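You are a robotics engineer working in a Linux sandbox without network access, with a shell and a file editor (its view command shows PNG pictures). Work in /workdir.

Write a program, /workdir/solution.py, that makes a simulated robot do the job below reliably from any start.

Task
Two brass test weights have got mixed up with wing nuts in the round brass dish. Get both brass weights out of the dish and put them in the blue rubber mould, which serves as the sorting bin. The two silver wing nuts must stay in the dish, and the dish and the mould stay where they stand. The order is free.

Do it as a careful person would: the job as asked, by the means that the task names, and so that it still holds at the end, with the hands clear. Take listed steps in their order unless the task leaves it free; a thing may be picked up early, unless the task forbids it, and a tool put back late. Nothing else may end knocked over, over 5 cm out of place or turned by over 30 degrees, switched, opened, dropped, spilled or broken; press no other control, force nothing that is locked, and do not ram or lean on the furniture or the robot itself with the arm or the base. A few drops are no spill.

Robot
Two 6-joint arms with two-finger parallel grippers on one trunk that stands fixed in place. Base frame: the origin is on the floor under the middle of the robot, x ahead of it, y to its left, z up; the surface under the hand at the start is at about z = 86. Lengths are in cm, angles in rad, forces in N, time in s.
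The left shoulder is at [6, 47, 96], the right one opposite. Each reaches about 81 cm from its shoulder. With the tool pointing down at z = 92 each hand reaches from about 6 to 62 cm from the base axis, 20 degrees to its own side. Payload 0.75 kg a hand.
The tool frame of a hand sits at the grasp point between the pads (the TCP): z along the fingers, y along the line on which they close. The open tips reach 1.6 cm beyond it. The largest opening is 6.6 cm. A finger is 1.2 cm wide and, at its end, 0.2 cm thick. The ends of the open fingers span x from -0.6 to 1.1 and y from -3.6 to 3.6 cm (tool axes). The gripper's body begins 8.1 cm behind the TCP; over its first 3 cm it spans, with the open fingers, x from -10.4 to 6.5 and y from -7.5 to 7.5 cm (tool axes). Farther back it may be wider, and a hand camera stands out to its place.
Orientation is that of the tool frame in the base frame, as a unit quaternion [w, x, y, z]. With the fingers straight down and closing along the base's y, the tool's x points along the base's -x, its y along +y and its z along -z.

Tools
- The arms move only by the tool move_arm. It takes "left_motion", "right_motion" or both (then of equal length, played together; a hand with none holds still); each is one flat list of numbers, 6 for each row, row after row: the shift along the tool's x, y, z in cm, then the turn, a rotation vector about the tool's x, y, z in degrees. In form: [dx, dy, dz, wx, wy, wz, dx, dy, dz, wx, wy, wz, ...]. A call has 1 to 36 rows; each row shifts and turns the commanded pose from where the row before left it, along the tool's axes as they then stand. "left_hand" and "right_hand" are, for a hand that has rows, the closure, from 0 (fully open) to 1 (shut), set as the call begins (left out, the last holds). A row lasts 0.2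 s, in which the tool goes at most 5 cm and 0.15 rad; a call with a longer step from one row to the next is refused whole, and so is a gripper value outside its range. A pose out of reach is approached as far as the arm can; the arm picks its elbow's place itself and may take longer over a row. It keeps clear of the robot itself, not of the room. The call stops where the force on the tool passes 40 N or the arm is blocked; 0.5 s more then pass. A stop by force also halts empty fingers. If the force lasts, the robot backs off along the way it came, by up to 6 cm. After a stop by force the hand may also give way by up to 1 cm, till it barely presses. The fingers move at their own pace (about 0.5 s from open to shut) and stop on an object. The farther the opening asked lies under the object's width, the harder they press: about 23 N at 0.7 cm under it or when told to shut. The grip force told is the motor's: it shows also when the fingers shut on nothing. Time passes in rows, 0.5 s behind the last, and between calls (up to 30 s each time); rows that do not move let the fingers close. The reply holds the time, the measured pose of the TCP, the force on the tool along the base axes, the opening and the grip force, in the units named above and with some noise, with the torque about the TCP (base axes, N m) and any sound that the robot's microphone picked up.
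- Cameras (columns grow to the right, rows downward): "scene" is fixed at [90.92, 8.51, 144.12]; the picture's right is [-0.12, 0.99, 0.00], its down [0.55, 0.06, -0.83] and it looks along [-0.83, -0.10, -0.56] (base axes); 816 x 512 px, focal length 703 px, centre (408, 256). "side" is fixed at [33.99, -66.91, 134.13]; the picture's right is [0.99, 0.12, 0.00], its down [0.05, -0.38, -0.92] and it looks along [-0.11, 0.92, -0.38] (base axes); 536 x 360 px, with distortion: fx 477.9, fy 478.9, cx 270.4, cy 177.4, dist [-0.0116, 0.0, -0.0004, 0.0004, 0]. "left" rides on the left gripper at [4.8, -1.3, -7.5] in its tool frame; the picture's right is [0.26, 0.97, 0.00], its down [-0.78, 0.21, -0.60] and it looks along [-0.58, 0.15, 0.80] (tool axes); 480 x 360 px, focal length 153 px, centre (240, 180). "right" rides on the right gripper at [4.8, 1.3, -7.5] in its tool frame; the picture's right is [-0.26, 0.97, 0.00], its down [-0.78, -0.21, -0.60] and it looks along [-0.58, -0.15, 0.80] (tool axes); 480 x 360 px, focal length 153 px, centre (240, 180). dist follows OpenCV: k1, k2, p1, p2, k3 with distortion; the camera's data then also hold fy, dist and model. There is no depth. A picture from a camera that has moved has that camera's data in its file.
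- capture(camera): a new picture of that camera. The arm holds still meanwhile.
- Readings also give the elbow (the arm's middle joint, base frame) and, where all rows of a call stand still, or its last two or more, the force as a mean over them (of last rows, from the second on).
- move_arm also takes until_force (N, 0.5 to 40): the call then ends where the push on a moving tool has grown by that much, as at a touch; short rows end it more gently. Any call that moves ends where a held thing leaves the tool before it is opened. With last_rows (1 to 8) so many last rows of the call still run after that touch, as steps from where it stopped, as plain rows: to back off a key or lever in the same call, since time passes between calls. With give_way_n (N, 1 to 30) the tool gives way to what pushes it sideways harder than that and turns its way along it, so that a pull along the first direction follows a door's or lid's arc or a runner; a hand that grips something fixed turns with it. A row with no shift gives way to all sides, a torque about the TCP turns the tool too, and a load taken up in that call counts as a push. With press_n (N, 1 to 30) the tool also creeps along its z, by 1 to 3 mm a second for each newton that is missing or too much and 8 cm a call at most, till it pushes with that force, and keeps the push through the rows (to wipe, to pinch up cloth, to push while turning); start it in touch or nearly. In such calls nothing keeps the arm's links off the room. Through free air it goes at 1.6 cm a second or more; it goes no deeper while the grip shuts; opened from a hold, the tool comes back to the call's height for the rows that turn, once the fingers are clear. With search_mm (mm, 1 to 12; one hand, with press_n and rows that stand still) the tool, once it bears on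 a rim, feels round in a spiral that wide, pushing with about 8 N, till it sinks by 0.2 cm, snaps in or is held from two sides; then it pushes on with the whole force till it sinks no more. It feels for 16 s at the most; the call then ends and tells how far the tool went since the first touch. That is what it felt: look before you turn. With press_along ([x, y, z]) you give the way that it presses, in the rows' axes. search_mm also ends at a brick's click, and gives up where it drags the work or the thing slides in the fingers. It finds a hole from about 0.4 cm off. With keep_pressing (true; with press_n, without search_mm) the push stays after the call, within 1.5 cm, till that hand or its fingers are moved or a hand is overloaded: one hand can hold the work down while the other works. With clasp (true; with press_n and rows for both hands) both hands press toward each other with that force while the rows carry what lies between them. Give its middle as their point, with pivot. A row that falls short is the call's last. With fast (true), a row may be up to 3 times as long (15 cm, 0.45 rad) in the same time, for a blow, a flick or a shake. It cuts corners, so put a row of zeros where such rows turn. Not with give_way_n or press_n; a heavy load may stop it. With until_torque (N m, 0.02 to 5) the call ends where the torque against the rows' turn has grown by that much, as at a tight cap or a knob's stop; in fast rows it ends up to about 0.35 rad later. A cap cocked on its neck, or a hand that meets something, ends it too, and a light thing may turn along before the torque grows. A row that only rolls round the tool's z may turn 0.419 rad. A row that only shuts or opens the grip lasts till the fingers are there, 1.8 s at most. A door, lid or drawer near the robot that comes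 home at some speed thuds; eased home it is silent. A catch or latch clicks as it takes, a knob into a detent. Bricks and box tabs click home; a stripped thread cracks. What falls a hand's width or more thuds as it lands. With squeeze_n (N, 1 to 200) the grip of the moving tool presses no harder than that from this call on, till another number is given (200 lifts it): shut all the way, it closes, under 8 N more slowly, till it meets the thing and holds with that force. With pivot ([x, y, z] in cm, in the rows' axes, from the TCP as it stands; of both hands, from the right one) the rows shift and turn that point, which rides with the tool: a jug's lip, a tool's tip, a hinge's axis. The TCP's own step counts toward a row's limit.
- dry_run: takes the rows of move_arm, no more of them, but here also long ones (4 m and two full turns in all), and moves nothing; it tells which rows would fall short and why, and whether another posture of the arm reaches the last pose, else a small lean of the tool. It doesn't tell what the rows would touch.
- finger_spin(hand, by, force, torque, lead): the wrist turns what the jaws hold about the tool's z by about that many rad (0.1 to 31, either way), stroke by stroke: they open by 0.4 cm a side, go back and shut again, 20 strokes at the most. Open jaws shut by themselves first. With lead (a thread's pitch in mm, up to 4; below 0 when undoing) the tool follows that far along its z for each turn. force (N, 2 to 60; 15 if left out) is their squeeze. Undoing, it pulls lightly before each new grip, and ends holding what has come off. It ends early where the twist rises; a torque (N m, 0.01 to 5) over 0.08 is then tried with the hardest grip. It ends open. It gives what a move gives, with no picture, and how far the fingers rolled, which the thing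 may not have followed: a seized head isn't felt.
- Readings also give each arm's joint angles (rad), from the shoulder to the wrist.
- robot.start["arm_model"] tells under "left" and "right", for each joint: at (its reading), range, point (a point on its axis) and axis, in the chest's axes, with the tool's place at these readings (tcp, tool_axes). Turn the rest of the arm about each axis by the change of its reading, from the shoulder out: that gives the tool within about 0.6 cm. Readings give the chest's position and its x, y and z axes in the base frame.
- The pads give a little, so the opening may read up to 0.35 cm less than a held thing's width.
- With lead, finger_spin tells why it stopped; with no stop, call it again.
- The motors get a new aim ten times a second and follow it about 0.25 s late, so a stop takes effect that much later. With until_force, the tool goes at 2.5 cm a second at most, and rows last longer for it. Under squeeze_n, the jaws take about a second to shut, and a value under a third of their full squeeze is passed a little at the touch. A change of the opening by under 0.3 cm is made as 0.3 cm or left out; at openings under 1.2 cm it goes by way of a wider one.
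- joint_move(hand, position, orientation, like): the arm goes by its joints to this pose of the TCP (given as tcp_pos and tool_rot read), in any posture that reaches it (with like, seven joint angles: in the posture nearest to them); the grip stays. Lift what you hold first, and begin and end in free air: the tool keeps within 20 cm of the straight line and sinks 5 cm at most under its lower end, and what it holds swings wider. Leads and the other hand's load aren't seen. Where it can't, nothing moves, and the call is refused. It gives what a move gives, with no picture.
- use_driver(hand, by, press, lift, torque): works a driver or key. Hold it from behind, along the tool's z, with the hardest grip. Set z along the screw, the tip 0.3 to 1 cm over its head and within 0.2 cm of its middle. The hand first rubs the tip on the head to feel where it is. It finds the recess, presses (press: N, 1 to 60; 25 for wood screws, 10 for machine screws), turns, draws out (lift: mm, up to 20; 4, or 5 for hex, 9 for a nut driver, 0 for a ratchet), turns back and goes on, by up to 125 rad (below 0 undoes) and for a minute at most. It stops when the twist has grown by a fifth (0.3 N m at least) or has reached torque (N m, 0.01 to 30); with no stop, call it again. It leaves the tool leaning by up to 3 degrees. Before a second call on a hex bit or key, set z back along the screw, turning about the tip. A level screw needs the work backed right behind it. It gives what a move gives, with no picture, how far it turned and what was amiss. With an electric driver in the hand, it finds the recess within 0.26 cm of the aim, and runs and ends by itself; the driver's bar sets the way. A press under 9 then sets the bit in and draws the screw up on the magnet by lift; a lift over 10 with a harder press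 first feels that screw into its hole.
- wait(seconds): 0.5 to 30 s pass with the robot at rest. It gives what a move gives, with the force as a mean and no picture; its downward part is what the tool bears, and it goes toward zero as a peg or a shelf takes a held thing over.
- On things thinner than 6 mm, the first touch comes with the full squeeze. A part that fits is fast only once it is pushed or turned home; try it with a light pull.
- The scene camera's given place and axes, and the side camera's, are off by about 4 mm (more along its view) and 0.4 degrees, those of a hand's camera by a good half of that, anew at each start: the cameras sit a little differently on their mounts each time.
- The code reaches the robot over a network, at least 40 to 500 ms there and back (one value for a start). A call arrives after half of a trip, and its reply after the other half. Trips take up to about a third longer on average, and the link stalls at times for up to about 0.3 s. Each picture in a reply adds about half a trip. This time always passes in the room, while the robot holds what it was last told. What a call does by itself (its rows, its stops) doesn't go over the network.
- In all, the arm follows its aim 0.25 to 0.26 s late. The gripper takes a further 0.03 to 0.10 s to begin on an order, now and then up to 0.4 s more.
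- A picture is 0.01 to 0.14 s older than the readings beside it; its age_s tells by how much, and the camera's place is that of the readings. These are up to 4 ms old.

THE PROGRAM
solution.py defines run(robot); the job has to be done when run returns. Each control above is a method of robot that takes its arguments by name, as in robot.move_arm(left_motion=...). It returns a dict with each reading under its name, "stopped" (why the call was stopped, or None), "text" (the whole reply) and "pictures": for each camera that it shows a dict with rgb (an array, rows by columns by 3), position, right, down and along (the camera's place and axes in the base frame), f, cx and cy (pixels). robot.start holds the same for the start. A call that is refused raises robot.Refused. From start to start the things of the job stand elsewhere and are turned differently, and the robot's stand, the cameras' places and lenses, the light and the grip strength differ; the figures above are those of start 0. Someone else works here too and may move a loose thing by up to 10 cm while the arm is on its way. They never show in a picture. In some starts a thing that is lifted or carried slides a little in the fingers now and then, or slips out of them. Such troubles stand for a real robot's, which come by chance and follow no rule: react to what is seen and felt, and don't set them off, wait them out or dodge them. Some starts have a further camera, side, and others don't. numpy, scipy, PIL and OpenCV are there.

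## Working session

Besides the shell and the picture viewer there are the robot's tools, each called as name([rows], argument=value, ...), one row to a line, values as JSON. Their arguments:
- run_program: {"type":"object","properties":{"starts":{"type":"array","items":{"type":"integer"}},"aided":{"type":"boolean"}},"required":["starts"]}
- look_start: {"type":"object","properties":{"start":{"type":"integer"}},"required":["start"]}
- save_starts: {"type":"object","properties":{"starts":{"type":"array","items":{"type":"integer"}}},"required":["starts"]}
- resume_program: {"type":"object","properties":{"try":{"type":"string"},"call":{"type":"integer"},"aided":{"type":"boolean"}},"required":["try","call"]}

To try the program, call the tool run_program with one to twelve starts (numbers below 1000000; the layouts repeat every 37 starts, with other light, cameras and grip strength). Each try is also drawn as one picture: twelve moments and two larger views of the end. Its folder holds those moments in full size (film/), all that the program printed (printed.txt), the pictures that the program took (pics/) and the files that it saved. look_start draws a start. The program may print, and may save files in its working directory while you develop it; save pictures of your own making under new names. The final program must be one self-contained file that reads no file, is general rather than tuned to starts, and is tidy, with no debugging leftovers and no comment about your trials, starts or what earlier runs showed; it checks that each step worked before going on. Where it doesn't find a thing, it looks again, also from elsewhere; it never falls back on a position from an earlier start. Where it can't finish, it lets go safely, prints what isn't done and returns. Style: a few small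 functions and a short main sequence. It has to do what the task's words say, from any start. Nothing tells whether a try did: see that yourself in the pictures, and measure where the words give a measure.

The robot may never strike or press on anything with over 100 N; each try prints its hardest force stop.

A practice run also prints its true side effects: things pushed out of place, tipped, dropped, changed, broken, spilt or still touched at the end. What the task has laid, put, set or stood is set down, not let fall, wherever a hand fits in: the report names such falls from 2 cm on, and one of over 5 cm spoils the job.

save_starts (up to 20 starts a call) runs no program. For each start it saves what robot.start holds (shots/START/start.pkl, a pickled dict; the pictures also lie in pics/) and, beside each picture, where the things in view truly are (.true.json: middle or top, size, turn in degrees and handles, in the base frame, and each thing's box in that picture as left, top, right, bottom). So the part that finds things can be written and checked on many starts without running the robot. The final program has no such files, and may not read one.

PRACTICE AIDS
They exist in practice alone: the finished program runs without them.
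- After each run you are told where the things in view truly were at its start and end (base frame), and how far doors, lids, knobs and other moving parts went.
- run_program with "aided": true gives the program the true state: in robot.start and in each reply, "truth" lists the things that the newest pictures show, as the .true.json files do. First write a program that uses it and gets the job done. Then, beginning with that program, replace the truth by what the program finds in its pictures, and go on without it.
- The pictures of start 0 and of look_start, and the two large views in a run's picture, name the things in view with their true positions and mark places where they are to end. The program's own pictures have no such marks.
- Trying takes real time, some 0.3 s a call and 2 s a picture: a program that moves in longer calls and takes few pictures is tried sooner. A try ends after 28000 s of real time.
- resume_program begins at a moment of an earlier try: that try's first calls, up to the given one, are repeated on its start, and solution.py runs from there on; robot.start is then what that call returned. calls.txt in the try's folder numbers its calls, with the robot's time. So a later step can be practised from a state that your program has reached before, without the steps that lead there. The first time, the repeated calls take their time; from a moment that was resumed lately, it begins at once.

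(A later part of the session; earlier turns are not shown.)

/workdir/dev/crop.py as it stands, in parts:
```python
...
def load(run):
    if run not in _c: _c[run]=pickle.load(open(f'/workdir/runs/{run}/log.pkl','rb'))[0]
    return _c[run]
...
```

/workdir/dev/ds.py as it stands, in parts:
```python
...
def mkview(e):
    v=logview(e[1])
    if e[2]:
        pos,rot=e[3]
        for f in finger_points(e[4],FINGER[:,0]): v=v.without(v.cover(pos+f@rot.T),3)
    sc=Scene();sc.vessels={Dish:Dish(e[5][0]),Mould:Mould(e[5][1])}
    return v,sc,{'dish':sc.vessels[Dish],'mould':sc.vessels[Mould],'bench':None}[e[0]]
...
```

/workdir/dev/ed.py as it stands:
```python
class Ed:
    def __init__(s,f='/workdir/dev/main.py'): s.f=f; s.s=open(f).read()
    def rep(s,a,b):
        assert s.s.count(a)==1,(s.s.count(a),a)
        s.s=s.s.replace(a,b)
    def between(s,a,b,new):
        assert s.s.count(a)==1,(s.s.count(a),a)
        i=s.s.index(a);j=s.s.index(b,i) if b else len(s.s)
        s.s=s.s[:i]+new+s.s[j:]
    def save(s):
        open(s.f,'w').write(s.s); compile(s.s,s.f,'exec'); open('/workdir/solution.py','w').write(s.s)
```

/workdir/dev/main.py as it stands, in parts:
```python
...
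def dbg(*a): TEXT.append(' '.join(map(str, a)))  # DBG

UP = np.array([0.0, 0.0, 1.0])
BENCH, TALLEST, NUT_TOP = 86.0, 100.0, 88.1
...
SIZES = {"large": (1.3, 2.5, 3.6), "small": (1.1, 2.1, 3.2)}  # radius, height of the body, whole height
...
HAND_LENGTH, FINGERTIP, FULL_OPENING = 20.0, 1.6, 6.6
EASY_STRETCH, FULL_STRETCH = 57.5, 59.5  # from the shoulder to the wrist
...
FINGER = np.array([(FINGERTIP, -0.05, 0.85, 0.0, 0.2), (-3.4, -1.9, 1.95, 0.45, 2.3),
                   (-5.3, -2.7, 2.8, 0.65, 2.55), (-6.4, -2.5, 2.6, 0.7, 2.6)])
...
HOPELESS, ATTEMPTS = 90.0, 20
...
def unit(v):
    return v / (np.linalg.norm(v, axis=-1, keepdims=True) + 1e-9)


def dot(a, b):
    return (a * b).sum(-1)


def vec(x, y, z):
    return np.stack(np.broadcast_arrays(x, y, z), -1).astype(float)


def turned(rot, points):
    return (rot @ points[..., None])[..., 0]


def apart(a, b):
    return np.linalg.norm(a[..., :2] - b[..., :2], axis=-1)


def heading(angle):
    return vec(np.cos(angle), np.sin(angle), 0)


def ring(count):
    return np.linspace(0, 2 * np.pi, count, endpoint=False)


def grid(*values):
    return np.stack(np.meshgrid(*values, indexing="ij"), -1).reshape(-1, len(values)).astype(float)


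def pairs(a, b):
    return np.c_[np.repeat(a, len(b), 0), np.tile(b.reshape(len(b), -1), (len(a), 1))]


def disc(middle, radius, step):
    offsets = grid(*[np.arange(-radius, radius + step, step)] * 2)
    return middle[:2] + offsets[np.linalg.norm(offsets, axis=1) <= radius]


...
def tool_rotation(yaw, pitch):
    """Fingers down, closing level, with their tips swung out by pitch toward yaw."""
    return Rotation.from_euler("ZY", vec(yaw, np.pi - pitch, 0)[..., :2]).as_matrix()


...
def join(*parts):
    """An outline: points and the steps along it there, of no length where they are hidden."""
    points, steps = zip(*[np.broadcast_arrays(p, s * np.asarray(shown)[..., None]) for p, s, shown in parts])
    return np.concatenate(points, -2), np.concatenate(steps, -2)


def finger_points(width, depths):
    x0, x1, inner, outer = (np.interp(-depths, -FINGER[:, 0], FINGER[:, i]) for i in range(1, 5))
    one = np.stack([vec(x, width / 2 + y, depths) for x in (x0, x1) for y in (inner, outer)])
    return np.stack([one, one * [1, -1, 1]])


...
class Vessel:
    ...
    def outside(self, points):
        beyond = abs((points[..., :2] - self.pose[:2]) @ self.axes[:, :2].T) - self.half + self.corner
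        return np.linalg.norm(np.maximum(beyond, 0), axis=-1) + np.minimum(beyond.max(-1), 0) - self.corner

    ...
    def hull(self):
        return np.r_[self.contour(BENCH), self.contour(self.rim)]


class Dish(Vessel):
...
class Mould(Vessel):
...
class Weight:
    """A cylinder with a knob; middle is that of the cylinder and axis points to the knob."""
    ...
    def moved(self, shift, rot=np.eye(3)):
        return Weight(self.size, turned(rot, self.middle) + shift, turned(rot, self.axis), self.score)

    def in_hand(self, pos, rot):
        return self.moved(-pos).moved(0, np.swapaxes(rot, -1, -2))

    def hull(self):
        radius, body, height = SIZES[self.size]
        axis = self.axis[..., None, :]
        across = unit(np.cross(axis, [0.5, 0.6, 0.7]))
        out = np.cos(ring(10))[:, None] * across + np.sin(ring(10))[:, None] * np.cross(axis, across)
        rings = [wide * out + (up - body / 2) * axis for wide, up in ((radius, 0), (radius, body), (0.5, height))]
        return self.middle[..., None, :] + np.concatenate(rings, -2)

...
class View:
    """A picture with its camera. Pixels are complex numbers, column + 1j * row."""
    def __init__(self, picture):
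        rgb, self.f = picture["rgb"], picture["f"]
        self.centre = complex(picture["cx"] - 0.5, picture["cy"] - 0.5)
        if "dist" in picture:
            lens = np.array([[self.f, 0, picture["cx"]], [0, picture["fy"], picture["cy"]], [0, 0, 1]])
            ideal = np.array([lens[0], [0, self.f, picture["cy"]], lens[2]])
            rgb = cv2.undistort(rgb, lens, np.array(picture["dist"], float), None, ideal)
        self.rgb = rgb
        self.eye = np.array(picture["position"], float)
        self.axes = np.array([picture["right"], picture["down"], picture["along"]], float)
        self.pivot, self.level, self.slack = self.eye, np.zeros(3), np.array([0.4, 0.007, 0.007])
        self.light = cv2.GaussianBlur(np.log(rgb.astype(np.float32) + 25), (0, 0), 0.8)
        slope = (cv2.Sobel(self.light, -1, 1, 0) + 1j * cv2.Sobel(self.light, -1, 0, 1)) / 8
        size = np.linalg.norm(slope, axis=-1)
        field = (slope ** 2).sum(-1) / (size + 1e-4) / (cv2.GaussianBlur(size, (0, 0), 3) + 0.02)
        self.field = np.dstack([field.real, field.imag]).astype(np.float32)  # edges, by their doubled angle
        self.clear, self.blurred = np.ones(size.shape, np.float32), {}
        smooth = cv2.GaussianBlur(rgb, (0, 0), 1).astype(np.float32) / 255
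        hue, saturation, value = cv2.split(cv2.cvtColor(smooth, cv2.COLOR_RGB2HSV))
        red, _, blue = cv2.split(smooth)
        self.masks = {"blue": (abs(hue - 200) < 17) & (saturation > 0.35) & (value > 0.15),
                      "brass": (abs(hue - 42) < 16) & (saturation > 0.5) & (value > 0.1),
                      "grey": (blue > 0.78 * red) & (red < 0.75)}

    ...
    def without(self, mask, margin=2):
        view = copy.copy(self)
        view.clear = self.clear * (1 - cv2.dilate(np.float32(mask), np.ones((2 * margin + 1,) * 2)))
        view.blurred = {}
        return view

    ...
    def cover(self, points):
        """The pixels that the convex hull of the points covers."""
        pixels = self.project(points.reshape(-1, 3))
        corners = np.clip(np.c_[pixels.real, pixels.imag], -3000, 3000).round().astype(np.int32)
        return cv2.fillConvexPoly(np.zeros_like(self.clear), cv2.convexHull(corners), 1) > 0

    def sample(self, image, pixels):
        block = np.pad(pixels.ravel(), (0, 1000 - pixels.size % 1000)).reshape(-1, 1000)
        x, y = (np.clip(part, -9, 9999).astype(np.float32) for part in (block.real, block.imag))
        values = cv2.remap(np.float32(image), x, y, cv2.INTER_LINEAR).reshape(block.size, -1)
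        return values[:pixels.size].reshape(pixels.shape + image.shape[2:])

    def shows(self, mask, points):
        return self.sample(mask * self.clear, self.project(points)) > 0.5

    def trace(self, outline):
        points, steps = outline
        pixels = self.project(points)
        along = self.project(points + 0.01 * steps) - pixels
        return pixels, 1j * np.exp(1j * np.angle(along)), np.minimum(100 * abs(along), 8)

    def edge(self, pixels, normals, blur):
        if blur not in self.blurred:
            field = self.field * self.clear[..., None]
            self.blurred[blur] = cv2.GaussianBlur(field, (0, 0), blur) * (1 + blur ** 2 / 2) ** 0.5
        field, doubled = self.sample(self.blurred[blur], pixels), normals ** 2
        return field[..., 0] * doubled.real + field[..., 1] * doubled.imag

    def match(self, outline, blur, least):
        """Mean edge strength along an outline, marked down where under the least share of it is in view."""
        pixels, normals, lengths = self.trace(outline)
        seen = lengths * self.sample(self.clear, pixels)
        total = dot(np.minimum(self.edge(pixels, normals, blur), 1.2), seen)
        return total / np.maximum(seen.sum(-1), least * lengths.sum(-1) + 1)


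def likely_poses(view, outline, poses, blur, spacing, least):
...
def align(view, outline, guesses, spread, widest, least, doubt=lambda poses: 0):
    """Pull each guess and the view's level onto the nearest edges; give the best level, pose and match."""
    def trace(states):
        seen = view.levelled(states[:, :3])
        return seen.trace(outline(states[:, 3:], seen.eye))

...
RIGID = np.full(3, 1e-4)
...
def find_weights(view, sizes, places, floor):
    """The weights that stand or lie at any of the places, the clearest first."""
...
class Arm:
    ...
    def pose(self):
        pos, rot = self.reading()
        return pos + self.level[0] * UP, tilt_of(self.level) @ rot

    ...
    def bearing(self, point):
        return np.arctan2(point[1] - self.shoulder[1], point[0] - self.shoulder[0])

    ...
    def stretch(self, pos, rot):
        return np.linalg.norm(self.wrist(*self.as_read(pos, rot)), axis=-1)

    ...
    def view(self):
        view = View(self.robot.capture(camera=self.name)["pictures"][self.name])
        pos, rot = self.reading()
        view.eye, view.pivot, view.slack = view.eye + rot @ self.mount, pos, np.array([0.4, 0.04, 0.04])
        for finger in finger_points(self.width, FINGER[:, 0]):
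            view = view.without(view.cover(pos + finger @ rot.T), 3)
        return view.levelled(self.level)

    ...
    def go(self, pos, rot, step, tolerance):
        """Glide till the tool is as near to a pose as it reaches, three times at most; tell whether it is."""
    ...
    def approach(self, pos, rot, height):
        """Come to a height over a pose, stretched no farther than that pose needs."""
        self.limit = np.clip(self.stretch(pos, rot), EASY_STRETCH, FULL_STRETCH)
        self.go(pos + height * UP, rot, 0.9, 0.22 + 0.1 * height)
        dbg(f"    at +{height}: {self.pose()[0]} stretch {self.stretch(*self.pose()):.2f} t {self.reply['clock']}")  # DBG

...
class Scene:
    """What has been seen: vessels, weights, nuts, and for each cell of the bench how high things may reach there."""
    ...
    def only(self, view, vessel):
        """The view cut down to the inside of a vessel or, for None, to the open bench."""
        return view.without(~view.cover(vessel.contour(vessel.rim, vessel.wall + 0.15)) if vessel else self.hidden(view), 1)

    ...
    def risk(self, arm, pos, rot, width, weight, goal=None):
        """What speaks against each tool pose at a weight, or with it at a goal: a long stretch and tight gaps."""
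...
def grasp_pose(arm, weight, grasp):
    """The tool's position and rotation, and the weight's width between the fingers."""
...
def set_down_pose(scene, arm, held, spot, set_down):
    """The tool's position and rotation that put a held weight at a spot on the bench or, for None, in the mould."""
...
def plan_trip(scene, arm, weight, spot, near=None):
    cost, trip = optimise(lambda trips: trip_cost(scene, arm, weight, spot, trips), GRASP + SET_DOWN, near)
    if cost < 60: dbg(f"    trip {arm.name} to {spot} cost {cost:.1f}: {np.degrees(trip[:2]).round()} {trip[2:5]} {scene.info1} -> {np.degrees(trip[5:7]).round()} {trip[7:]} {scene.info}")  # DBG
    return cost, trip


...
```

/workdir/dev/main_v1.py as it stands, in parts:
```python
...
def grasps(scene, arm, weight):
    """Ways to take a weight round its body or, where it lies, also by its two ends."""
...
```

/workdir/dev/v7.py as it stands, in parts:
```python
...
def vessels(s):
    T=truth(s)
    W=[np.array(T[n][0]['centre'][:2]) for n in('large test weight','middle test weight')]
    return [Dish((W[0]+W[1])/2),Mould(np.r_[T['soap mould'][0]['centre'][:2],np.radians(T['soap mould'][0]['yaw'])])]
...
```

```bash
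cd /workdir/dev; cat > t21.py <<'E'
# fit the shape
from ds import *
import main
items=[it for it in pickle.load(open('ds.pkl','rb'))]
P={'large':dict(R=1.3,B=2.5,H=3.6,knob=.5,neck=.33,cone=.45),'small':dict(R=1.1,B=2.1,H=3.2,knob=.5,neck=.3,cone=.45)}
def outline(p):
  def f(poses, eye):
        radius, body, height,knob,neck,cone = p.values()
        axis = unit(poses[:, None, 3:])
        foot = poses[:, None, :3] - body / 2 * axis
        across = unit(np.cross(axis, eye - foot))
        near = np.cross(across, axis)
        eye_out, eye_up = dot(near, eye - foot), dot(axis, eye - foot)
        cos, sin = np.cos(ring(20)), np.sin(ring(20))
        out = cos[:, None] * near + sin[:, None] * across
        around = np.cross(axis, out) * np.pi / 10
        side_shown, cone_shown = cos * eye_out > radius, cone/(radius-neck) * cos * eye_out + eye_up > body
        knob_shown = (eye_up > body - 0.8 * eye_out) & ((cos > 0) | (eye_up > height))
        parts = [(foot + radius * out, radius * around, side_shown | (eye_up < 0)),
                 (foot + radius * out + body * axis, radius * around, side_shown | cone_shown),
                 (foot + knob * out + height * axis, knob * around, knob_shown)]
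        for start, rise, r0, widening, count in ((0, body,radius, 0, 6), (body, cone, radius, neck - radius, 3),(body+cone,height-body-cone,neck,knob-neck,2)):
            cosine = np.clip((r0 + widening / rise * (eye_up - start)) / (eye_out + 1e-6), -1, 1)[..., None]
            for side in (across, -across):
                limb = cosine * near + np.sqrt(1 - cosine ** 2) * side
                step = (widening * limb + rise * axis) / count
                points = foot + r0 * limb + start * axis + (np.arange(count)[:, None] + 0.5) * step
                parts.append((points, step, (abs(cosine[..., 0]) < 0.8)&((start==0)|(eye_up>body-0.4*eye_out))))
        return join(*parts)
  return f
data={'large':[],'small':[]}
for name,e,labs in items:
    if not e[2] or e[0]=='bench': continue
    v,sc,ves=mkview(e);u=sc.only(v,ves)
    for size,m,a in labs:
        w=Weight(size,m,a)
        if u.shows(1,w.hull()).mean()>.95 and u.match(w.outline(np.r_[m,a][None],u.eye),1,.6)[0]>.45: data[size].append((u,w))
for size in data:
    D=data[size][::2];print(size,len(D))
    def total(p): return np.mean([align(u,outline(p),np.r_[w.middle,w.axis][None],np.r_[RIGID,.5,.5,.02,[.02]*3],2,.8)[2] for u,w in D])
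    p=P[size];best=total(p);print(best)
    for step in (.06,.04,.03,.02):
        for k in p:
            for s in (-step,step):
                q=dict(p);q[k]+=s;t=total(q)
                if t>best: best,p=t,q;break
        print(round(best,3),{k:round(x,2) for k,x in p.items()})
E
time python3 t21.py
```

```text
large 29
0.8034806209649614
0.824 {'R': 1.24, 'B': 2.56, 'H': 3.66, 'knob': 0.44, 'neck': 0.39, 'cone': 0.45}
0.834 {'R': 1.28, 'B': 2.6, 'H': 3.66, 'knob': 0.44, 'neck': 0.43, 'cone': 0.45}
0.84 {'R': 1.25, 'B': 2.63, 'H': 3.69, 'knob': 0.44, 'neck': 0.46, 'cone': 0.45}
0.841 {'R': 1.27, 'B': 2.65, 'H': 3.71, 'knob': 0.44, 'neck': 0.44, 'cone': 0.43}
small 31
0.8298536051358957
0.85 {'R': 1.1, 'B': 2.16, 'H': 3.14, 'knob': 0.5, 'neck': 0.36, 'cone': 0.51}
0.858 {'R': 1.1, 'B': 2.2, 'H': 3.18, 'knob': 0.46, 'neck': 0.32, 'cone': 0.51}
0.859 {'R': 1.1, 'B': 2.23, 'H': 3.21, 'knob': 0.46, 'neck': 0.32, 'cone': 0.51}
0.86 {'R': 1.1, 'B': 2.23, 'H': 3.21, 'knob': 0.46, 'neck': 0.32, 'cone': 0.49}
real	1m24.470s
user	1m24.149s
sys	0m0.568s
```

```bash
cd /workdir/dev; cat > t22.py <<'E'
# detection on the labelled set
import sys,importlib,time
from ds import *
M=importlib.import_module(sys.argv[1] if len(sys.argv)>1 else 'main')
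from multiprocessing import Pool
items=pickle.load(open('ds.pkl','rb'))
def one(it):
    name,e,labs=it
    d=e[1];v=M.View({'rgb':d['rgb'],'f':d['f'],'cx':d['centre'].real+.5,'cy':d['centre'].imag+.5,'position':d['eye'],'right':d['axes'][0],'down':d['axes'][1],'along':d['axes'][2]})
    if e[2]:
        pos,rot=e[3]
        for f in finger_points(e[4],FINGER[:,0]): v=v.without(v.cover(pos+f@rot.T),3)
    sc=M.Scene();sc.vessels={M.Dish:M.Dish(e[5][0]),M.Mould:M.Mould(e[5][1])}
    ves={'dish':sc.vessels[M.Dish],'mould':sc.vessels[M.Mould],'bench':None}[e[0]]
    u=sc.only(v,ves);M.GOOD_MATCH=0.3
    if ves:
        places=disc(ves.middle,6,0.33);places=places[ves.outside(places)<-ves.wall-0.9]
    elif labs: places=disc(labs[0][1],3,.33)
    else: return []
    found=M.find_weights(u,list(SIZES),places,ves.floor if ves else BENCH)
    out=[];used=set()
    for size,m,a in labs:
        vis=u.shows(1,Weight(size,m,a).hull()).mean()
        hit=[w for w in found if w.size==size and apart(w.middle,m)<.7 and abs(w.axis@a)>.93]
        used|={id(w) for w in hit}
        if 'start14' in name and size=='small' and int(name.split(':')[1])<11: used|={id(w) for w in found if w.size=='small'};continue
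        out.append((name,bool(e[2]),'T',size,a[2]<.5,vis,hit[0].score if hit else 0,bool(hit) and hit[0].axis@a<0))
    out+=[(name,bool(e[2]),'F',w.size,not w.upright,min([apart(w.middle,m) for _,m,_ in labs]+[9]),w.score,0) for w in found if id(w) not in used]
    return out
t=time.time()
with Pool(2) as p: R=sum(p.map(one,items),[])
print('time',(time.time()-t)*2/len(items))
for hand in (True,False):
    print('HAND' if hand else 'FIXED')
    for ly in (False,True):
        s=np.array([r[6] for r in R if r[1]==hand and r[2]=='T' and r[4]==ly and r[5]>.6])
        print(' lying' if ly else ' upright',len(s),'pct',np.percentile(s,[0,5,10,25,50,75]).round(2),'flips',sum(r[7] for r in R if r[1]==hand and r[4]==ly))
    print('  low',[(r[0][4:].replace('start',''),r[3][0],round(float(r[5]),1),round(float(r[6]),2)) for r in R if r[1]==hand and r[2]=='T' and r[5]>.6 and r[6]<.56])
    print('  false',[(r[0][4:].replace('start',''),r[3][0]+'UL'[int(r[4])],round(float(r[5]),1),round(float(r[6]),2)) for r in sorted(R,key=lambda r:-r[6]) if r[1]==hand and r[2]=='F'][:12])
E
python3 t22.py main_v3
python3 - <<'E'
from ed import Ed
e=Ed()
e.rep('{"large": (1.3, 2.5, 3.6), "small": (1.1, 2.1, 3.2)}','{"large": (1.28, 2.55, 3.65), "small": (1.1, 2.2, 3.2)}')
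e.between("    def outline(self, poses, eye):\n        radius, body, height = SIZES[self.size]\n","\n\n# ---------------------------------------------------------------- seeing",'''    def outline(self, poses, eye, streaks=False):
        """The edges and, if asked for, the streaks of light that run along the polished cylinder."""
        radius, body, height = SIZES[self.size]
        axis = unit(poses[:, None, 3:])
        foot = poses[:, None, :3] - body / 2 * axis
        across = unit(np.cross(axis, eye - foot))
        near = np.cross(across, axis)
        eye_out, eye_up = dot(near, eye - foot), dot(axis, eye - foot)
        cos, sin = np.cos(ring(20)), np.sin(ring(20))
        out = cos[:, None] * near + sin[:, None] * across
        around = np.cross(axis, out) * np.pi / 10
        side_shown, cone_shown = cos * eye_out > radius, 0.55 * cos * eye_out + eye_up > body
        knob_shown = (eye_up > body - 0.8 * eye_out) & ((cos > 0) | (eye_up > height))
        parts = [(foot + radius * out, radius * around, side_shown | (eye_up < 0)),
                 (foot + radius * out + body * axis, radius * around, side_shown | cone_shown),
                 (foot + KNOB * out + height * axis, KNOB * around, knob_shown)]
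        profile = np.array([(0, radius), (body, radius), (body + 0.46, NECK), (height, KNOB)])
        for (start, wide), (rise, widening), count in zip(profile, np.diff(profile, axis=0), (6, 3, 2)):
            cosine = np.clip((wide + widening / rise * (eye_up - start)) / (eye_out + 1e-6), -1, 1)[..., None]
            shown = (abs(cosine[..., 0]) < 0.8) & ((start == 0) | (eye_up > body - 0.4 * eye_out))
            for side in (across, -across):
                limb = cosine * near + np.sqrt(1 - cosine ** 2) * side
                step = (widening * limb + rise * axis) / count
                parts.append((foot + wide * limb + start * axis + (np.arange(count)[:, None] + 0.5) * step, step, shown))
        for share in (0.2, 0.4, 0.6, 0.8) if streaks else ():
            parts.append((foot + radius * out[:, cos > 0.5] + share * body * axis, 0.16 * body * axis, side_shown[:, cos > 0.5]))
        return join(*parts)

    def pattern(self, poses, eye):
        return self.outline(poses, eye, streaks=True)
''')
e.rep("GOOD_MATCH = 0.55\n","NECK, KNOB = 0.33, 0.46  # radii\nGOOD_MATCH = 0.55\n")
e.rep("likely_poses(view, weight.outline, pairs(middles,","likely_poses(view, weight.pattern, pairs(middles,")
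e.rep("_, pose, score = align(view, weight.outline, guesses, np.r_[RIGID, 0.5, 0.5, 0.1,","_, pose, score = align(view, weight.pattern, guesses, np.r_[RIGID, 0.5, 0.5, 0.1,")
e.rep("score - 0.1 * lying - 0.3","score - 0.3")
e.save()
E
python3 t22.py main
```

```text
time 0.5760654709555886
HAND
 upright 77 pct [0.57 0.69 0.72 0.81 0.88 0.94] flips 0
 lying 82 pct [0.   0.   0.   0.53 0.64 0.75] flips 8
  low [('_4:4', 'l', 1.0, 0.0), ('_4:12', 's', 1.0, 0.52), ('_4:14', 'l', 1.0, 0.55), ('_4:15', 'l', 1.0, 0.0), ('17:4', 's', 1.0, 0.0), ('17:6', 's', 1.0, 0.0), ('17:8', 's', 1.0, 0.0), ('18:4', 'l', 1.0, 0.0), ('18:5', 'l', 1.0, 0.51), ('18:7', 'l', 0.7, 0.52), ('18:13', 'l', 1.0, 0.0), ('_8:11', 's', 1.0, 0.0), ('_8:14', 'l', 1.0, 0.0), ('44:15', 'l', 0.9, 0.0), ('44:21', 'l', 0.8, 0.0), ('44:32', 'l', 0.8, 0.45), ('44:34', 'l', 1.0, 0.0), ('44:30', 's', 1.0, 0.54), ('44:40', 's', 0.8, 0.0), ('44:43', 's', 0.8, 0.0), ('39:21', 'l', 1.0, 0.52), ('39:22', 'l', 1.0, 0.0), ('39:25', 'l', 1.0, 0.54), ('39:26', 'l', 1.0, 0.0)]
  false [('44:34', 'sL', 1.3, 0.76), ('_4:4', 'lU', 0.1, 0.74), ('_5:12', 'lL', 0.4, 0.68), ('17:4', 'sL', 0.4, 0.65), ('18:4', 'lU', 1.5, 0.64), ('_8:11', 'lL', 0.1, 0.61), ('_8:15', 'sL', 2.6, 0.6), ('17:6', 'sL', 0.3, 0.58), ('_4:15', 'sL', 0.1, 0.57), ('17:8', 'lU', 0.6, 0.56), ('39:22', 'lU', 0.9, 0.56), ('39:26', 'lU', 1.0, 0.54)]
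FIXED
 upright 4 pct [0.5  0.55 0.6  0.76 0.87 0.91] flips 0
 lying 8 pct [0.   0.   0.   0.47 0.63 0.67] flips 3
  low [('11:2', 's', 0.8, 0.5), ('17:0', 's', 0.7, 0.0), ('17:2', 's', 0.8, 0.0)]
  false [('17:2', 'sU', 0.5, 0.61), ('_4:2', 'lU', 2.1, 0.41), ('_8:2', 'sL', 4.7, 0.41), ('17:0', 'sL', 4.1, 0.4), ('18:2', 'sL', 5.6, 0.38), ('18:0', 'sL', 7.2, 0.36), ('_8:2', 'lL', 5.7, 0.36), ('_8:0', 'sL', 5.5, 0.35), ('10:0', 'lL', 5.3, 0.35), ('14:2', 'lU', 3.4, 0.31)]
time 0.7861003182151101
HAND
 upright 77 pct [0.47 0.57 0.59 0.63 0.7  0.78] flips 0
 lying 82 pct [0.   0.63 0.66 0.72 0.77 0.84] flips 8
  low [('11:7', 'l', 1.0, 0.55), ('_8:11', 's', 1.0, 0.0), ('39:21', 'l', 1.0, 0.56), ('32:0', 's', 1.0, 0.51), ('21:-1', 'l', 0.7, 0.47)]
  false [('_8:11', 'lL', 0.3, 0.72), ('_8:8', 'sL', 5.1, 0.51), ('_8:13', 'sU', 3.3, 0.47), ('44:17', 'lL', 2.7, 0.47), ('_8:14', 'sL', 2.8, 0.46), ('_4:13', 'sL', 3.0, 0.46), ('_4:5', 'sL', 3.1, 0.44), ('18:13', 'sU', 2.0, 0.44), ('_8:6', 'sL', 5.3, 0.43), ('39:21', 'sL', 3.6, 0.43), ('39:24', 'sL', 2.9, 0.43), ('_4:7', 'sL', 3.2, 0.43)]
FIXED
 upright 4 pct [0.   0.1  0.2  0.51 0.69 0.72] flips 0
 lying 8 pct [0.46 0.53 0.6  0.71 0.74 0.77] flips 2
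  low [('11:2', 's', 0.8, 0.0), ('17:0', 's', 0.7, 0.46)]
  false [('11:2', 'sL', 1.3, 0.48), ('_8:2', 'sL', 4.8, 0.46), ('17:0', 'lL', 3.6, 0.44), ('_8:2', 'lL', 6.0, 0.41), ('11:2', 'lL', 2.3, 0.38), ('18:2', 'lL', 5.6, 0.38), ('18:2', 'sL', 5.2, 0.38), ('18:0', 'sL', 7.1, 0.37), ('_4:2', 'lL', 3.3, 0.37), ('14:2', 'lL', 2.7, 0.36), ('_5:2', 'lL', 3.2, 0.34), ('_4:0', 'sL', 3.2, 0.32)]
```

```bash
cd /workdir/dev; python3 - <<'E'
from ed import Ed
e=Ed()
e.rep('''    def outline(self, poses, eye, streaks=False):
        """The edges and, if asked for, the streaks of light that run along the polished cylinder."""''','''    def outline(self, poses, eye):
        """The edges and, on a lying weight, the streaks of light that run along the polished cylinder."""''')
e.rep("for share in (0.2, 0.4, 0.6, 0.8) if streaks else ():","for share in () if self.upright else (0.2, 0.4, 0.6, 0.8):")
e.rep('''
    def pattern(self, poses, eye):
        return self.outline(poses, eye, streaks=True)
''','')
e.s=e.s.replace("weight.pattern","weight.outline")
e.rep("weight = Weight(size, vec(*places[0], floor), UP)","weight = Weight(size, vec(*places[0], floor), heading(0) if lying else UP)")
e.rep("score - 0.3 * view","score - 0.03 * lying - 0.3 * view")
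e.save()
E
sed -i "s/^    print('  low'/    print('  flips',[r[0][4:]+r[3][0] for r in R if r[1]==hand and r[7]])\n    print('  low'/" t22.py; python3 t22.py main
```

```text
time 0.7501777533328895
HAND
 upright 77 pct [0.58 0.69 0.72 0.8  0.88 0.94] flips 0
 lying 82 pct [0.   0.6  0.63 0.69 0.74 0.81] flips 8
  flips ['_start5:3l', '_start5:10s', '_start5:11s', '_start5:12s', 'start14:11l', 'start17:10s', 'start17:11s', 'start18:15l']
  low [('_8:11', 's', 1.0, 0.0), ('39:21', 'l', 1.0, 0.53), ('39:25', 'l', 1.0, 0.55)]
  false [('_8:11', 'lL', 0.3, 0.69), ('_8:15', 'sU', 3.0, 0.51), ('18:13', 'sU', 2.0, 0.5), ('_8:8', 'sL', 5.1, 0.48), ('_8:13', 'sU', 2.9, 0.48), ('44:17', 'lL', 2.7, 0.44), ('_8:14', 'sL', 2.8, 0.43), ('18:4', 'sU', 2.4, 0.43), ('_4:13', 'sL', 3.0, 0.43), ('_4:5', 'sL', 3.1, 0.41), ('_8:6', 'sL', 5.3, 0.4), ('18:14', 'sU', 6.3, 0.4)]
FIXED
 upright 4 pct [0.   0.13 0.26 0.64 0.87 0.9 ] flips 0
 lying 8 pct [0.43 0.5  0.57 0.68 0.71 0.74] flips 2
  flips ['_start5:2s', '_start8:0l']
  low [('11:2', 's', 0.8, 0.0), ('17:0', 's', 0.7, 0.43)]
  false [('11:2', 'sL', 1.3, 0.45), ('_8:2', 'sL', 4.8, 0.43), ('17:0', 'lL', 3.6, 0.41), ('_8:2', 'lL', 6.0, 0.38), ('11:2', 'lL', 2.3, 0.35), ('18:2', 'lL', 5.6, 0.35), ('18:2', 'sL', 5.2, 0.35), ('18:0', 'sL', 7.1, 0.34), ('_4:2', 'lL', 3.3, 0.34), ('14:2', 'lL', 2.7, 0.33), ('_5:2', 'lL', 3.2, 0.31), ('10:0', 'lU', 7.4, 0.3)]
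```

```bash
cd /workdir/dev; cat t8.py | head -40; cat t14.py; ls *.pkl
```

```text
from v7 import *
import main as M, time
class Fake:
    def __init__(s,st): s.start=st
def scene_of(s,cams=('scene','side')):
    st=start(s);T=truth(s);sc=Scene();arms=[Arm(Fake(st),n) for n in HANDS]
    W={k:np.array(T[n][0]['centre'][:2]) for k,n in(('large','large test weight'),('small','middle test weight'))}
    for v in vessels(s): sc.update(v)
    y=np.radians(T['large test weight'][0]['yaw'])
    sc.nuts=np.array([np.r_[n['centre'][:2],87.5]+k*heading(y) for n in T['wing nut'] for k in np.linspace(-1.5,1.5,7)])
    sc.weights={k:Weight(k,np.r_[W[k],86.4+SIZES[k][1]/2],UP) for k in W}
    sc.chart_anew([View(st['pictures'][n]) for n in cams if n in st['pictures']])
    return sc,arms
if __name__=='__main__':
  for s in map(int,sys.argv[1:]):
    sc,arms=scene_of(s)
    for k in ('large','small'):
        t=time.time();TEXT.clear()
        try: arm,trip,spot=plan_route(sc,arms,sc.weights[k])
        except Setback as e: print(e)
        print(s,k,f'{time.time()-t:.1f}s');print(*TEXT,sep='\n')
        if spot is not None:
            w=Weight(k,spot+SIZES[k][1]/2*UP,UP);sc.weights[k]=w;arm,trip,spot=plan_route(sc,arms,w)
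        pos,rot,span=grasp_pose(arm,sc.weights[k],trip[:5]);held=sc.weights[k].in_hand(pos,rot)
        w=held.moved(*set_down_pose(sc,arm,held,None,trip[5:]));sc.weights[k]=Weight(k,np.r_[w.middle[:2],86.5+SIZES[k][1]/2],UP)
from t8 import *
import re
from multiprocessing import Pool
def one(s):
    sc,arms=scene_of(s,('scene',));o=f'{s:2d}'
    for k in ('large','small'):
        TEXT.clear()
        try: arm,trip,spot=plan_route(sc,arms,sc.weights[k])
        except Setback as e: o+=str(e);continue
        def info(): 
            c=trip_cost(sc,arm,sc.weights[k],spot,trip[None])[0]
            return f" {arm.name[0]} {c:4.1f} d{trip[3]:.1f} "+' '.join('g%s t%s'%re.match(r'gap (\S+) tall (\S+)',i).groups() for i in (sc.info1,sc.info))
        o+=' |'+info()
        if spot is not None:
            o+=f' via {spot[:2]} '+[t for t in TEXT if 'handover' in t][0].split('room')[1][:5]
            w=Weight(k,spot+SIZES[k][1]/2*UP,UP);sc.weights[k]=w;arm,trip,spot=plan_route(sc,arms,w);o+=info()
        pos,rot,span=grasp_pose(arm,sc.weights[k],trip[:5]);held=sc.weights[k].in_hand(pos,rot)
        w=held.moved(*set_down_pose(sc,arm,held,None,trip[5:]));sc.weights[k]=Weight(k,np.r_[w.middle[:2],86.5+SIZES[k][1]/2],UP)
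    return o
if __name__=='__main__': print(*Pool(2).map(one,range(37)),sep='\n')
ds.pkl
```

```bash
cd /workdir/dev; python3 - <<'E'
from ed import Ed
e=Ed()
e.between("    def match(self, outline, blur, least):","\n\ndef likely_poses",'''    def evidence(self, outline, blur):
        """The summed edge strength along an outline, its length in view and its whole length."""
        pixels, normals, lengths = self.trace(outline)
        seen = lengths * self.sample(self.clear, pixels)
        return dot(np.minimum(self.edge(pixels, normals, blur), 1.2), seen), seen.sum(-1), lengths.sum(-1)

    def match(self, outline, blur, least):
        """Mean edge strength along an outline, marked down where under the least share of it is in view."""
        total, seen, length = self.evidence(outline, blur)
        return total / np.maximum(seen, least * length + 1)
''')
e.rep('''def fit_weight(view, size,''','''def end_for_end(view, weight):
    """The weight with its knob at the other end, if it lies and the view speaks for that."""
    total, seen, _ = view.evidence(weight.outline(pairs(weight.middle[None], np.outer((1, -1), weight.axis)), view.eye), 1.0)
    as_it_is, turned_round = total - 0.3 * seen
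    return weight if weight.upright or turned_round < as_it_is + 2 else replace(weight, axis=-weight.axis)


def fit_weight(view, size,''')
e.rep("from dataclasses import dataclass","from dataclasses import dataclass, replace")
e.rep("weight = Weight(size, pose[:3], unit(pose[3:]))\n","weight = end_for_end(view, Weight(size, pose[:3], unit(pose[3:])))\n")
e.rep('''    axes = np.array([weight.axis] if weight.upright else [weight.axis, -weight.axis])
    poses = pairs(weight.middle + grid(steps, steps, (-rise, 0, rise)), axes)
''','''    axes = unit(weight.axis + np.outer([0] if weight.upright else [-0.3, 0, 0.3], np.cross(UP, weight.axis)))
    poses = pairs(weight.middle + grid(steps, steps, (-rise, 0, rise)), axes)
''')
e.rep("    return Weight(weight.size, pose[:3], unit(pose[3:]), score)","    return end_for_end(view, Weight(weight.size, pose[:3], unit(pose[3:]), score))")
e.between("def tool_rotation","\n\ndef turn_between",'''def tool_rotation(yaw, pitch, roll=0.0):
    """Fingers down, with their tips swung out by pitch toward yaw, and to the side by roll."""
    return Rotation.from_euler("ZXY", vec(yaw, roll, np.pi - pitch)).as_matrix()


def way_out(rot):
    """The steepest way up between the fingers."""
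    return unit(UP - rot[..., 2:, 1] * rot[..., 1])
''')
e.between("    def approach(self, pos, rot, height):","        dbg(f\"    at +",'''    def approach(self, pos, rot, height):
        """Come to a height over a pose. The tool swings out to keep the arm from stretching more than that pose needs."""
        self.limit = np.clip(self.stretch(pos, rot), EASY_STRETCH, FULL_STRETCH)
        over, hinge = pos + height * way_out(rot), np.cross(heading(self.bearing(pos)), UP)
        swings = Rotation.from_rotvec(np.outer(np.linspace(0, 0.025 * height, 12), hinge)).as_matrix() @ rot
        self.go(over, swings[np.maximum(self.stretch(over, swings), self.limit).argmin()], 0.9, 0.22 + 0.1 * height)
''')
e.between("# A grasp: yaw","# A set-down",'''# A grasp: yaw from the arm's bearing, pitch, play of the opening, depth of the fingertips, place across them, roll.
GRASP = [(-1.9, 1.9), (-0.6, 1.0), (0.6, 1.7), (0.55, 2.1), (-0.3, 1.1), (-0.6, 0.6)]
''')
e.rep("SET_DOWN = [(-1.6, 1.6), (-0.5, 1.0),","SET_DOWN = [(-1.6, 1.6), (-0.6, 1.0),")
e.between("    yaw, pitch, _, depth, across = grasp.T","\n\ndef set_down_pose",'''    yaw, pitch, _, depth, across, roll = grasp.T[:len(GRASP)]
    rot = tool_rotation(arm.bearing(weight.middle) + yaw, pitch, 0 if weight.upright else roll)
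    reach = rot[..., 1] @ (weight.hull() - weight.middle).T
    top = SIZES[weight.size][1] / 2 if weight.upright else 0.3
    tips = vec(across, -(reach.max(-1) + reach.min(-1)) / 2, FINGERTIP)
    return weight.middle + (top - depth)[..., None] * way_out(rot) - turned(rot, tips), rot, np.ptp(reach, axis=-1)
''')
e.between("    yaw, pitch, play, depth, across = grasps.T","    for middle, facing in scene.failed_grasps",'''    yaw, pitch, play, depth, across, roll = grasps.T
    pos, rot, span = grasp_pose(arm, weight, grasps)
    radius, body, _ = SIZES[weight.size]
    endwise = (rot[..., 1] @ weight.axis) ** 2
    deepest, narrow = (body - 0.45, 1) if weight.upright else (radius - 0.15, 0.15 + endwise)
    cost = (scene.risk(arm, pos, rot, span + play, weight) + 0.2 * yaw ** 2 + (pitch / 0.6) ** 2 + (roll / 0.3) ** 2
            + 2 * (1.7 - play) ** 2 + 20 * np.maximum(1.0 - play, 0) ** 2 + 2.5 * (deepest - depth) ** 2
            + 15 * np.maximum(1.1 - depth, 0) ** 2 + 30 * narrow * (across - 0.4) ** 2 + 100 * endwise * (1 - endwise) + 3 * endwise)
''')
e.rep("{np.degrees(trip[:2]).round()} {trip[2:5]} {scene.info1} -> {np.degrees(trip[5:7]).round()} {trip[7:]}","{np.degrees(trip[[0, 1, 5]]).round()} {trip[2:5]} {scene.info1} -> {np.degrees(trip[6:8]).round()} {trip[8:]}")
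e.between("        standing = Weight(weight.size, spot","    cost, trip, arm, spot = min(routes",'''        for arm in arms:
            cost, trip = plan_trip(scene, arm, weight, spot)
            if cost < HOPELESS:
                held = weight.in_hand(*grasp_pose(arm, weight, trip)[:2])
                landed = held.moved(*set_down_pose(scene, arm, held, spot, trip[len(GRASP):])).resting(BENCH)
                routes.append((cost + 4 + min(plan_trip(scene, other, landed, None)[0] for other in arms), trip, arm, spot))
''')
e.rep('''    def hull(self):
        radius, body, height = SIZES[self.size]
''','''    def resting(self, floor):
        radius, body, _ = SIZES[self.size]
        height, axis = (body / 2, UP) if self.upright else (radius, unit(self.axis * [1, 1, 0]))
        return replace(self, middle=vec(*self.middle[:2], floor + height), axis=axis)

    def hull(self):
        radius, body, height = SIZES[self.size]
''')
e.s=e.s.replace("trip[:len(GRASP)]","trip")
e.rep("scene.weights[weight.size] = weight.moved(-fall * UP)","scene.weights[weight.size] = weight.resting(Mould.floor)")
e.save()
E
sed -i 's/trip\[:5\]/trip/; s/trip\[5:\]/trip[6:]/' t8.py t14.py; sed -i 's/d{trip\[3\]:.1f} /d{trip[3]:.1f} a{trip[4]:.2f} p{trip[2]:.1f} /' t14.py; time python3 t14.py
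```

```text
 0 | l  4.8 d1.6 a0.42 p1.3 g0.49 t0.0 g0.73 t0.0 | r  9.1 d1.1 a0.45 p1.5 g1.15 t0.0 g0.45 t0.0
 1 | r  5.6 d1.6 a0.43 p1.4 g0.59 t1.2 g0.72 t0.0 via [45. -1.]  6.0  l  4.8 d1.8 a0.42 p1.7 g0.88 t0.0 g0.61 t0.0 | r  1.4 d1.5 a0.37 p1.5 g0.66 t0.0 g0.73 t0.0 via [45. -1.]  6.0  l  7.0 d1.1 a0.42 p1.6 g1.31 t0.0 g0.56 t0.0
 2 | r 10.1 d1.1 a0.50 p1.3 g0.42 t0.0 g0.46 t0.0 | r  7.3 d1.1 a0.43 p1.6 g0.96 t0.0 g0.42 t0.0
 3 | r  5.2 d1.5 a0.45 p1.4 g0.60 t0.0 g0.59 t0.0 | r  4.0 d1.3 a0.45 p1.7 g0.82 t0.0 g0.60 t0.0
 4 | r  6.0 d1.6 a0.49 p1.1 g0.32 t0.0 g0.73 t0.0 via [39.  3.]  6.0  l  1.0 d2.0 a0.39 p1.7 g0.91 t0.0 g0.68 t0.0 | r  2.0 d1.5 a0.40 p1.7 g0.73 t0.0 g0.72 t0.0 via [39.  3.]  6.0  l  1.8 d1.4 a0.40 p1.7 g1.18 t0.0 g0.61 t0.0
 5 | r  3.4 d2.0 a0.41 p1.4 g0.67 t0.0 g0.73 t0.0 via [38.  3.]  6.0  l  5.9 d1.4 a0.46 p1.6 g1.39 t0.0 g0.50 t0.0 | r 10.0 d1.0 a0.47 p1.7 g0.74 t0.0 g0.45 t0.0
 6 | r 12.4 d1.4 a0.46 p1.4 g0.64 t2.0 g0.64 t1.3 | r  5.4 d1.2 a0.44 p1.4 g0.67 t0.0 g0.62 t0.0
 7 | r 22.0 d1.1 a0.58 p1.2 g0.22 t0.0 g0.36 t0.0 | r 17.4 d1.0 a0.47 p1.6 g0.78 t0.0 g0.17 t0.0
 8 | r  7.0 d1.6 a0.43 p1.4 g0.55 t0.0 g0.44 t0.0 | r  5.9 d1.3 a0.44 p1.6 g0.78 t0.0 g0.43 t0.0
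 9 | r 14.0 d1.5 a0.46 p1.7 g0.70 t0.0 g0.31 t0.0 | r  6.3 d1.2 a0.46 p1.6 g0.96 t0.0 g0.55 t0.0
10 | r 20.8 d1.1 a0.60 p1.0 g-0.21 t4.0 g0.73 t0.0 via [41. -1.]  8.5  l  3.4 d1.8 a0.43 p1.7 g0.97 t0.0 g0.61 t0.0 | r 18.6 d1.0 a0.40 p1.1 g0.15 t0.0 g0.30 t0.0
11 | r  1.7 d2.1 a0.45 p1.4 g0.61 t0.0 g0.72 t0.0 via [39. -3.]  5.8  l  2.6 d2.0 a0.40 p1.7 g0.81 t0.0 g0.61 t0.0 | r  9.1 d1.1 a0.45 p1.5 g0.63 t0.0 g0.41 t0.0
12 | r  5.9 d1.2 a0.45 p1.4 g0.37 t0.0 g0.71 t0.0 via [39.  2.]  8.5  l  5.0 d1.8 a0.42 p1.7 g0.91 t0.0 g0.61 t0.0 | r  2.0 d1.5 a0.41 p1.7 g0.73 t0.0 g0.73 t0.0 via [39.  2.]  8.5  l  7.3 d1.1 a0.44 p1.6 g1.28 t0.0 g0.50 t0.0
13 | r 11.4 d1.2 a0.46 p1.2 g0.33 t2.0 g0.51 t0.0 | r  6.0 d1.2 a0.42 p1.6 g0.81 t0.0 g0.48 t0.0
14 | r  4.5 d1.5 a0.43 p1.5 g0.63 t0.0 g0.76 t0.0 | r  4.0 d1.3 a0.41 p1.6 g0.91 t0.0 g0.59 t0.0
15 | r  5.7 d1.6 a0.48 p1.1 g0.31 t0.0 g0.70 t0.0 via [41. -1.]  4.5  l  1.0 d2.0 a0.39 p1.7 g0.87 t0.0 g0.67 t0.0 | r  2.0 d1.7 a0.42 p1.5 g0.72 t0.0 g0.74 t0.0 via [41. -1.]  4.5  l  2.5 d1.4 a0.39 p1.7 g0.96 t0.0 g0.59 t0.0
16 | r  8.8 d1.2 a0.46 p1.2 g0.22 t0.0 g0.73 t0.0 via [44.  3.]  7.8  l  1.0 d2.0 a0.40 p1.7 g0.88 t0.0 g0.69 t0.0 | r  2.9 d1.4 a0.40 p1.7 g0.71 t0.0 g0.71 t0.0 via [44.  3.]  7.8  l  2.1 d1.4 a0.41 p1.7 g1.10 t0.0 g0.60 t0.0
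17 | r  4.4 d2.0 a0.43 p1.3 g0.59 t2.0 g0.71 t0.0 via [40. -6.]  7.0  l  2.5 d1.8 a0.41 p1.7 g0.99 t0.0 g0.63 t0.0 | r  7.6 d1.3 a0.45 p1.7 g0.78 t0.0 g0.46 t0.0
18 | r  4.6 d1.6 a0.43 p1.5 g0.62 t0.0 g0.69 t2.0 | r  5.3 d1.1 a0.44 p1.3 g0.65 t0.0 g0.57 t2.0
19 | r 10.1 d1.1 a0.47 p1.2 g0.26 t0.0 g0.71 t0.0 via [44.  7.]  5.8  l  5.4 d1.7 a0.40 p1.7 g1.07 t0.0 g0.61 t0.0 | r  2.6 d1.5 a0.41 p1.7 g0.69 t0.0 g0.73 t0.0 via [44.  7.]  5.8  l  7.6 d1.1 a0.43 p1.7 g1.29 t0.0 g0.48 t0.0
20 | r  3.5 d2.0 a0.44 p1.4 g0.64 t0.0 g0.71 t0.0 via [39.  3.]  5.0  l  1.0 d2.1 a0.39 p1.6 g0.81 t0.0 g0.68 t0.0 | r  0.9 d1.7 a0.40 p1.6 g0.77 t0.0 g0.74 t0.0 via [39.  3.]  5.0  l  2.3 d1.7 a0.41 p1.7 g0.85 t0.0 g0.58 t0.0
21 | r  6.3 d1.6 a0.41 p1.5 g0.62 t2.0 g0.67 t0.0 | r  3.1 d1.3 a0.44 p1.6 g1.07 t0.0 g0.68 t0.0
22 | r  1.4 d1.9 a0.37 p1.4 g0.73 t0.0 g0.68 t0.0 | r  2.3 d1.3 a0.40 p1.6 g1.01 t0.0 g0.61 t0.0
23 | r  1.6 d2.1 a0.40 p1.6 g0.73 t0.0 g0.72 t0.0 via [36.  0.]  6.0  r  2.4 d1.8 a0.39 p1.7 g0.95 t0.0 g0.65 t0.0 | r  4.9 d1.3 a0.40 p1.7 g0.88 t0.0 g0.54 t0.0
24 | l  1.8 d2.0 a0.42 p1.7 g0.77 t0.0 g0.70 t0.0 | l  3.3 d1.2 a0.37 p1.4 g0.60 t0.0 g0.66 t0.0
25 | l  3.6 d1.6 a0.38 p1.3 g0.56 t0.0 g0.72 t0.0 | l  4.5 d1.2 a0.40 p1.6 g0.64 t0.0 g0.57 t0.0
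26 | l  5.6 d1.7 a0.37 p1.3 g0.52 t2.0 g0.71 t0.0 | r  4.7 d1.2 a0.41 p1.6 g1.06 t0.0 g0.54 t0.0
27 | r 10.7 d1.5 a0.41 p1.3 g0.75 t1.1 g0.64 t0.0 | r  5.3 d1.2 a0.42 p1.6 g1.03 t0.0 g0.56 t0.0
28 | r  2.3 d2.0 a0.44 p1.4 g0.60 t0.0 g0.73 t0.0 via [41. -1.]  7.0  l  1.2 d2.0 a0.40 p1.7 g0.90 t0.0 g0.68 t0.0 | r  6.8 d1.3 a0.44 p1.5 g1.02 t0.0 g0.52 t0.0
29 | r  2.8 d1.6 a0.42 p1.7 g0.62 t0.0 g0.62 t0.0 | r  2.7 d1.4 a0.40 p1.7 g0.81 t0.0 g0.66 t0.0
30 | r  5.3 d1.6 a0.42 p1.5 g0.54 t2.0 g0.70 t0.0 via [39.  2.]  6.0  l  2.9 d1.9 a0.41 p1.7 g0.88 t0.0 g0.60 t0.0 | r  1.3 d1.5 a0.40 p1.6 g0.72 t0.0 g0.71 t0.0 via [39.  2.]  6.0  l  3.6 d1.5 a0.39 p1.7 g1.00 t0.0 g0.63 t0.0
31 | r  4.9 d1.6 a0.42 p1.6 g0.66 t0.0 g0.61 t0.0 | r  4.6 d1.3 a0.46 p1.7 g0.85 t0.0 g0.53 t0.0
32 | r 15.6 d1.1 a0.58 p1.0 g-0.13 t0.0 g0.74 t0.0 via [39. -3.]  8.5  l  1.5 d2.0 a0.41 p1.7 g0.86 t0.0 g0.68 t0.0 | r 10.0 d1.7 a0.37 p1.1 g0.11 t0.0 g0.73 t0.0 via [39. -3.]  8.5  l  4.3 d1.3 a0.43 p1.7 g1.19 t0.0 g0.54 t0.0
33 | r  4.2 d1.6 a0.47 p1.3 g0.42 t0.0 g0.74 t0.0 via [39.  2.]  8.0  l  5.4 d1.5 a0.42 p1.6 g1.35 t0.0 g0.43 t0.0 | r  1.5 d1.6 a0.40 p1.7 g0.75 t0.0 g0.73 t0.0 via [39.  2.]  8.0  l  5.9 d1.1 a0.38 p1.6 g1.32 t0.0 g0.48 t0.0
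34 | r  7.2 d1.2 a0.44 p1.6 g0.48 t0.0 g0.50 t0.0 | r  4.4 d1.2 a0.43 p1.7 g1.12 t0.0 g0.52 t0.0
35 | r 11.7 d1.1 a0.53 p1.3 g0.41 t0.0 g0.66 t0.0 | r  6.5 d1.3 a0.44 p1.7 g0.80 t0.0 g0.58 t0.0
36 | r  5.1 d2.0 a0.46 p1.3 g0.61 t0.0 g0.66 t0.0 | r  6.1 d1.4 a0.44 p1.7 g0.90 t0.0 g0.63 t2.0
real	3m18.342s
user	5m49.333s
sys	0m4.443s
```

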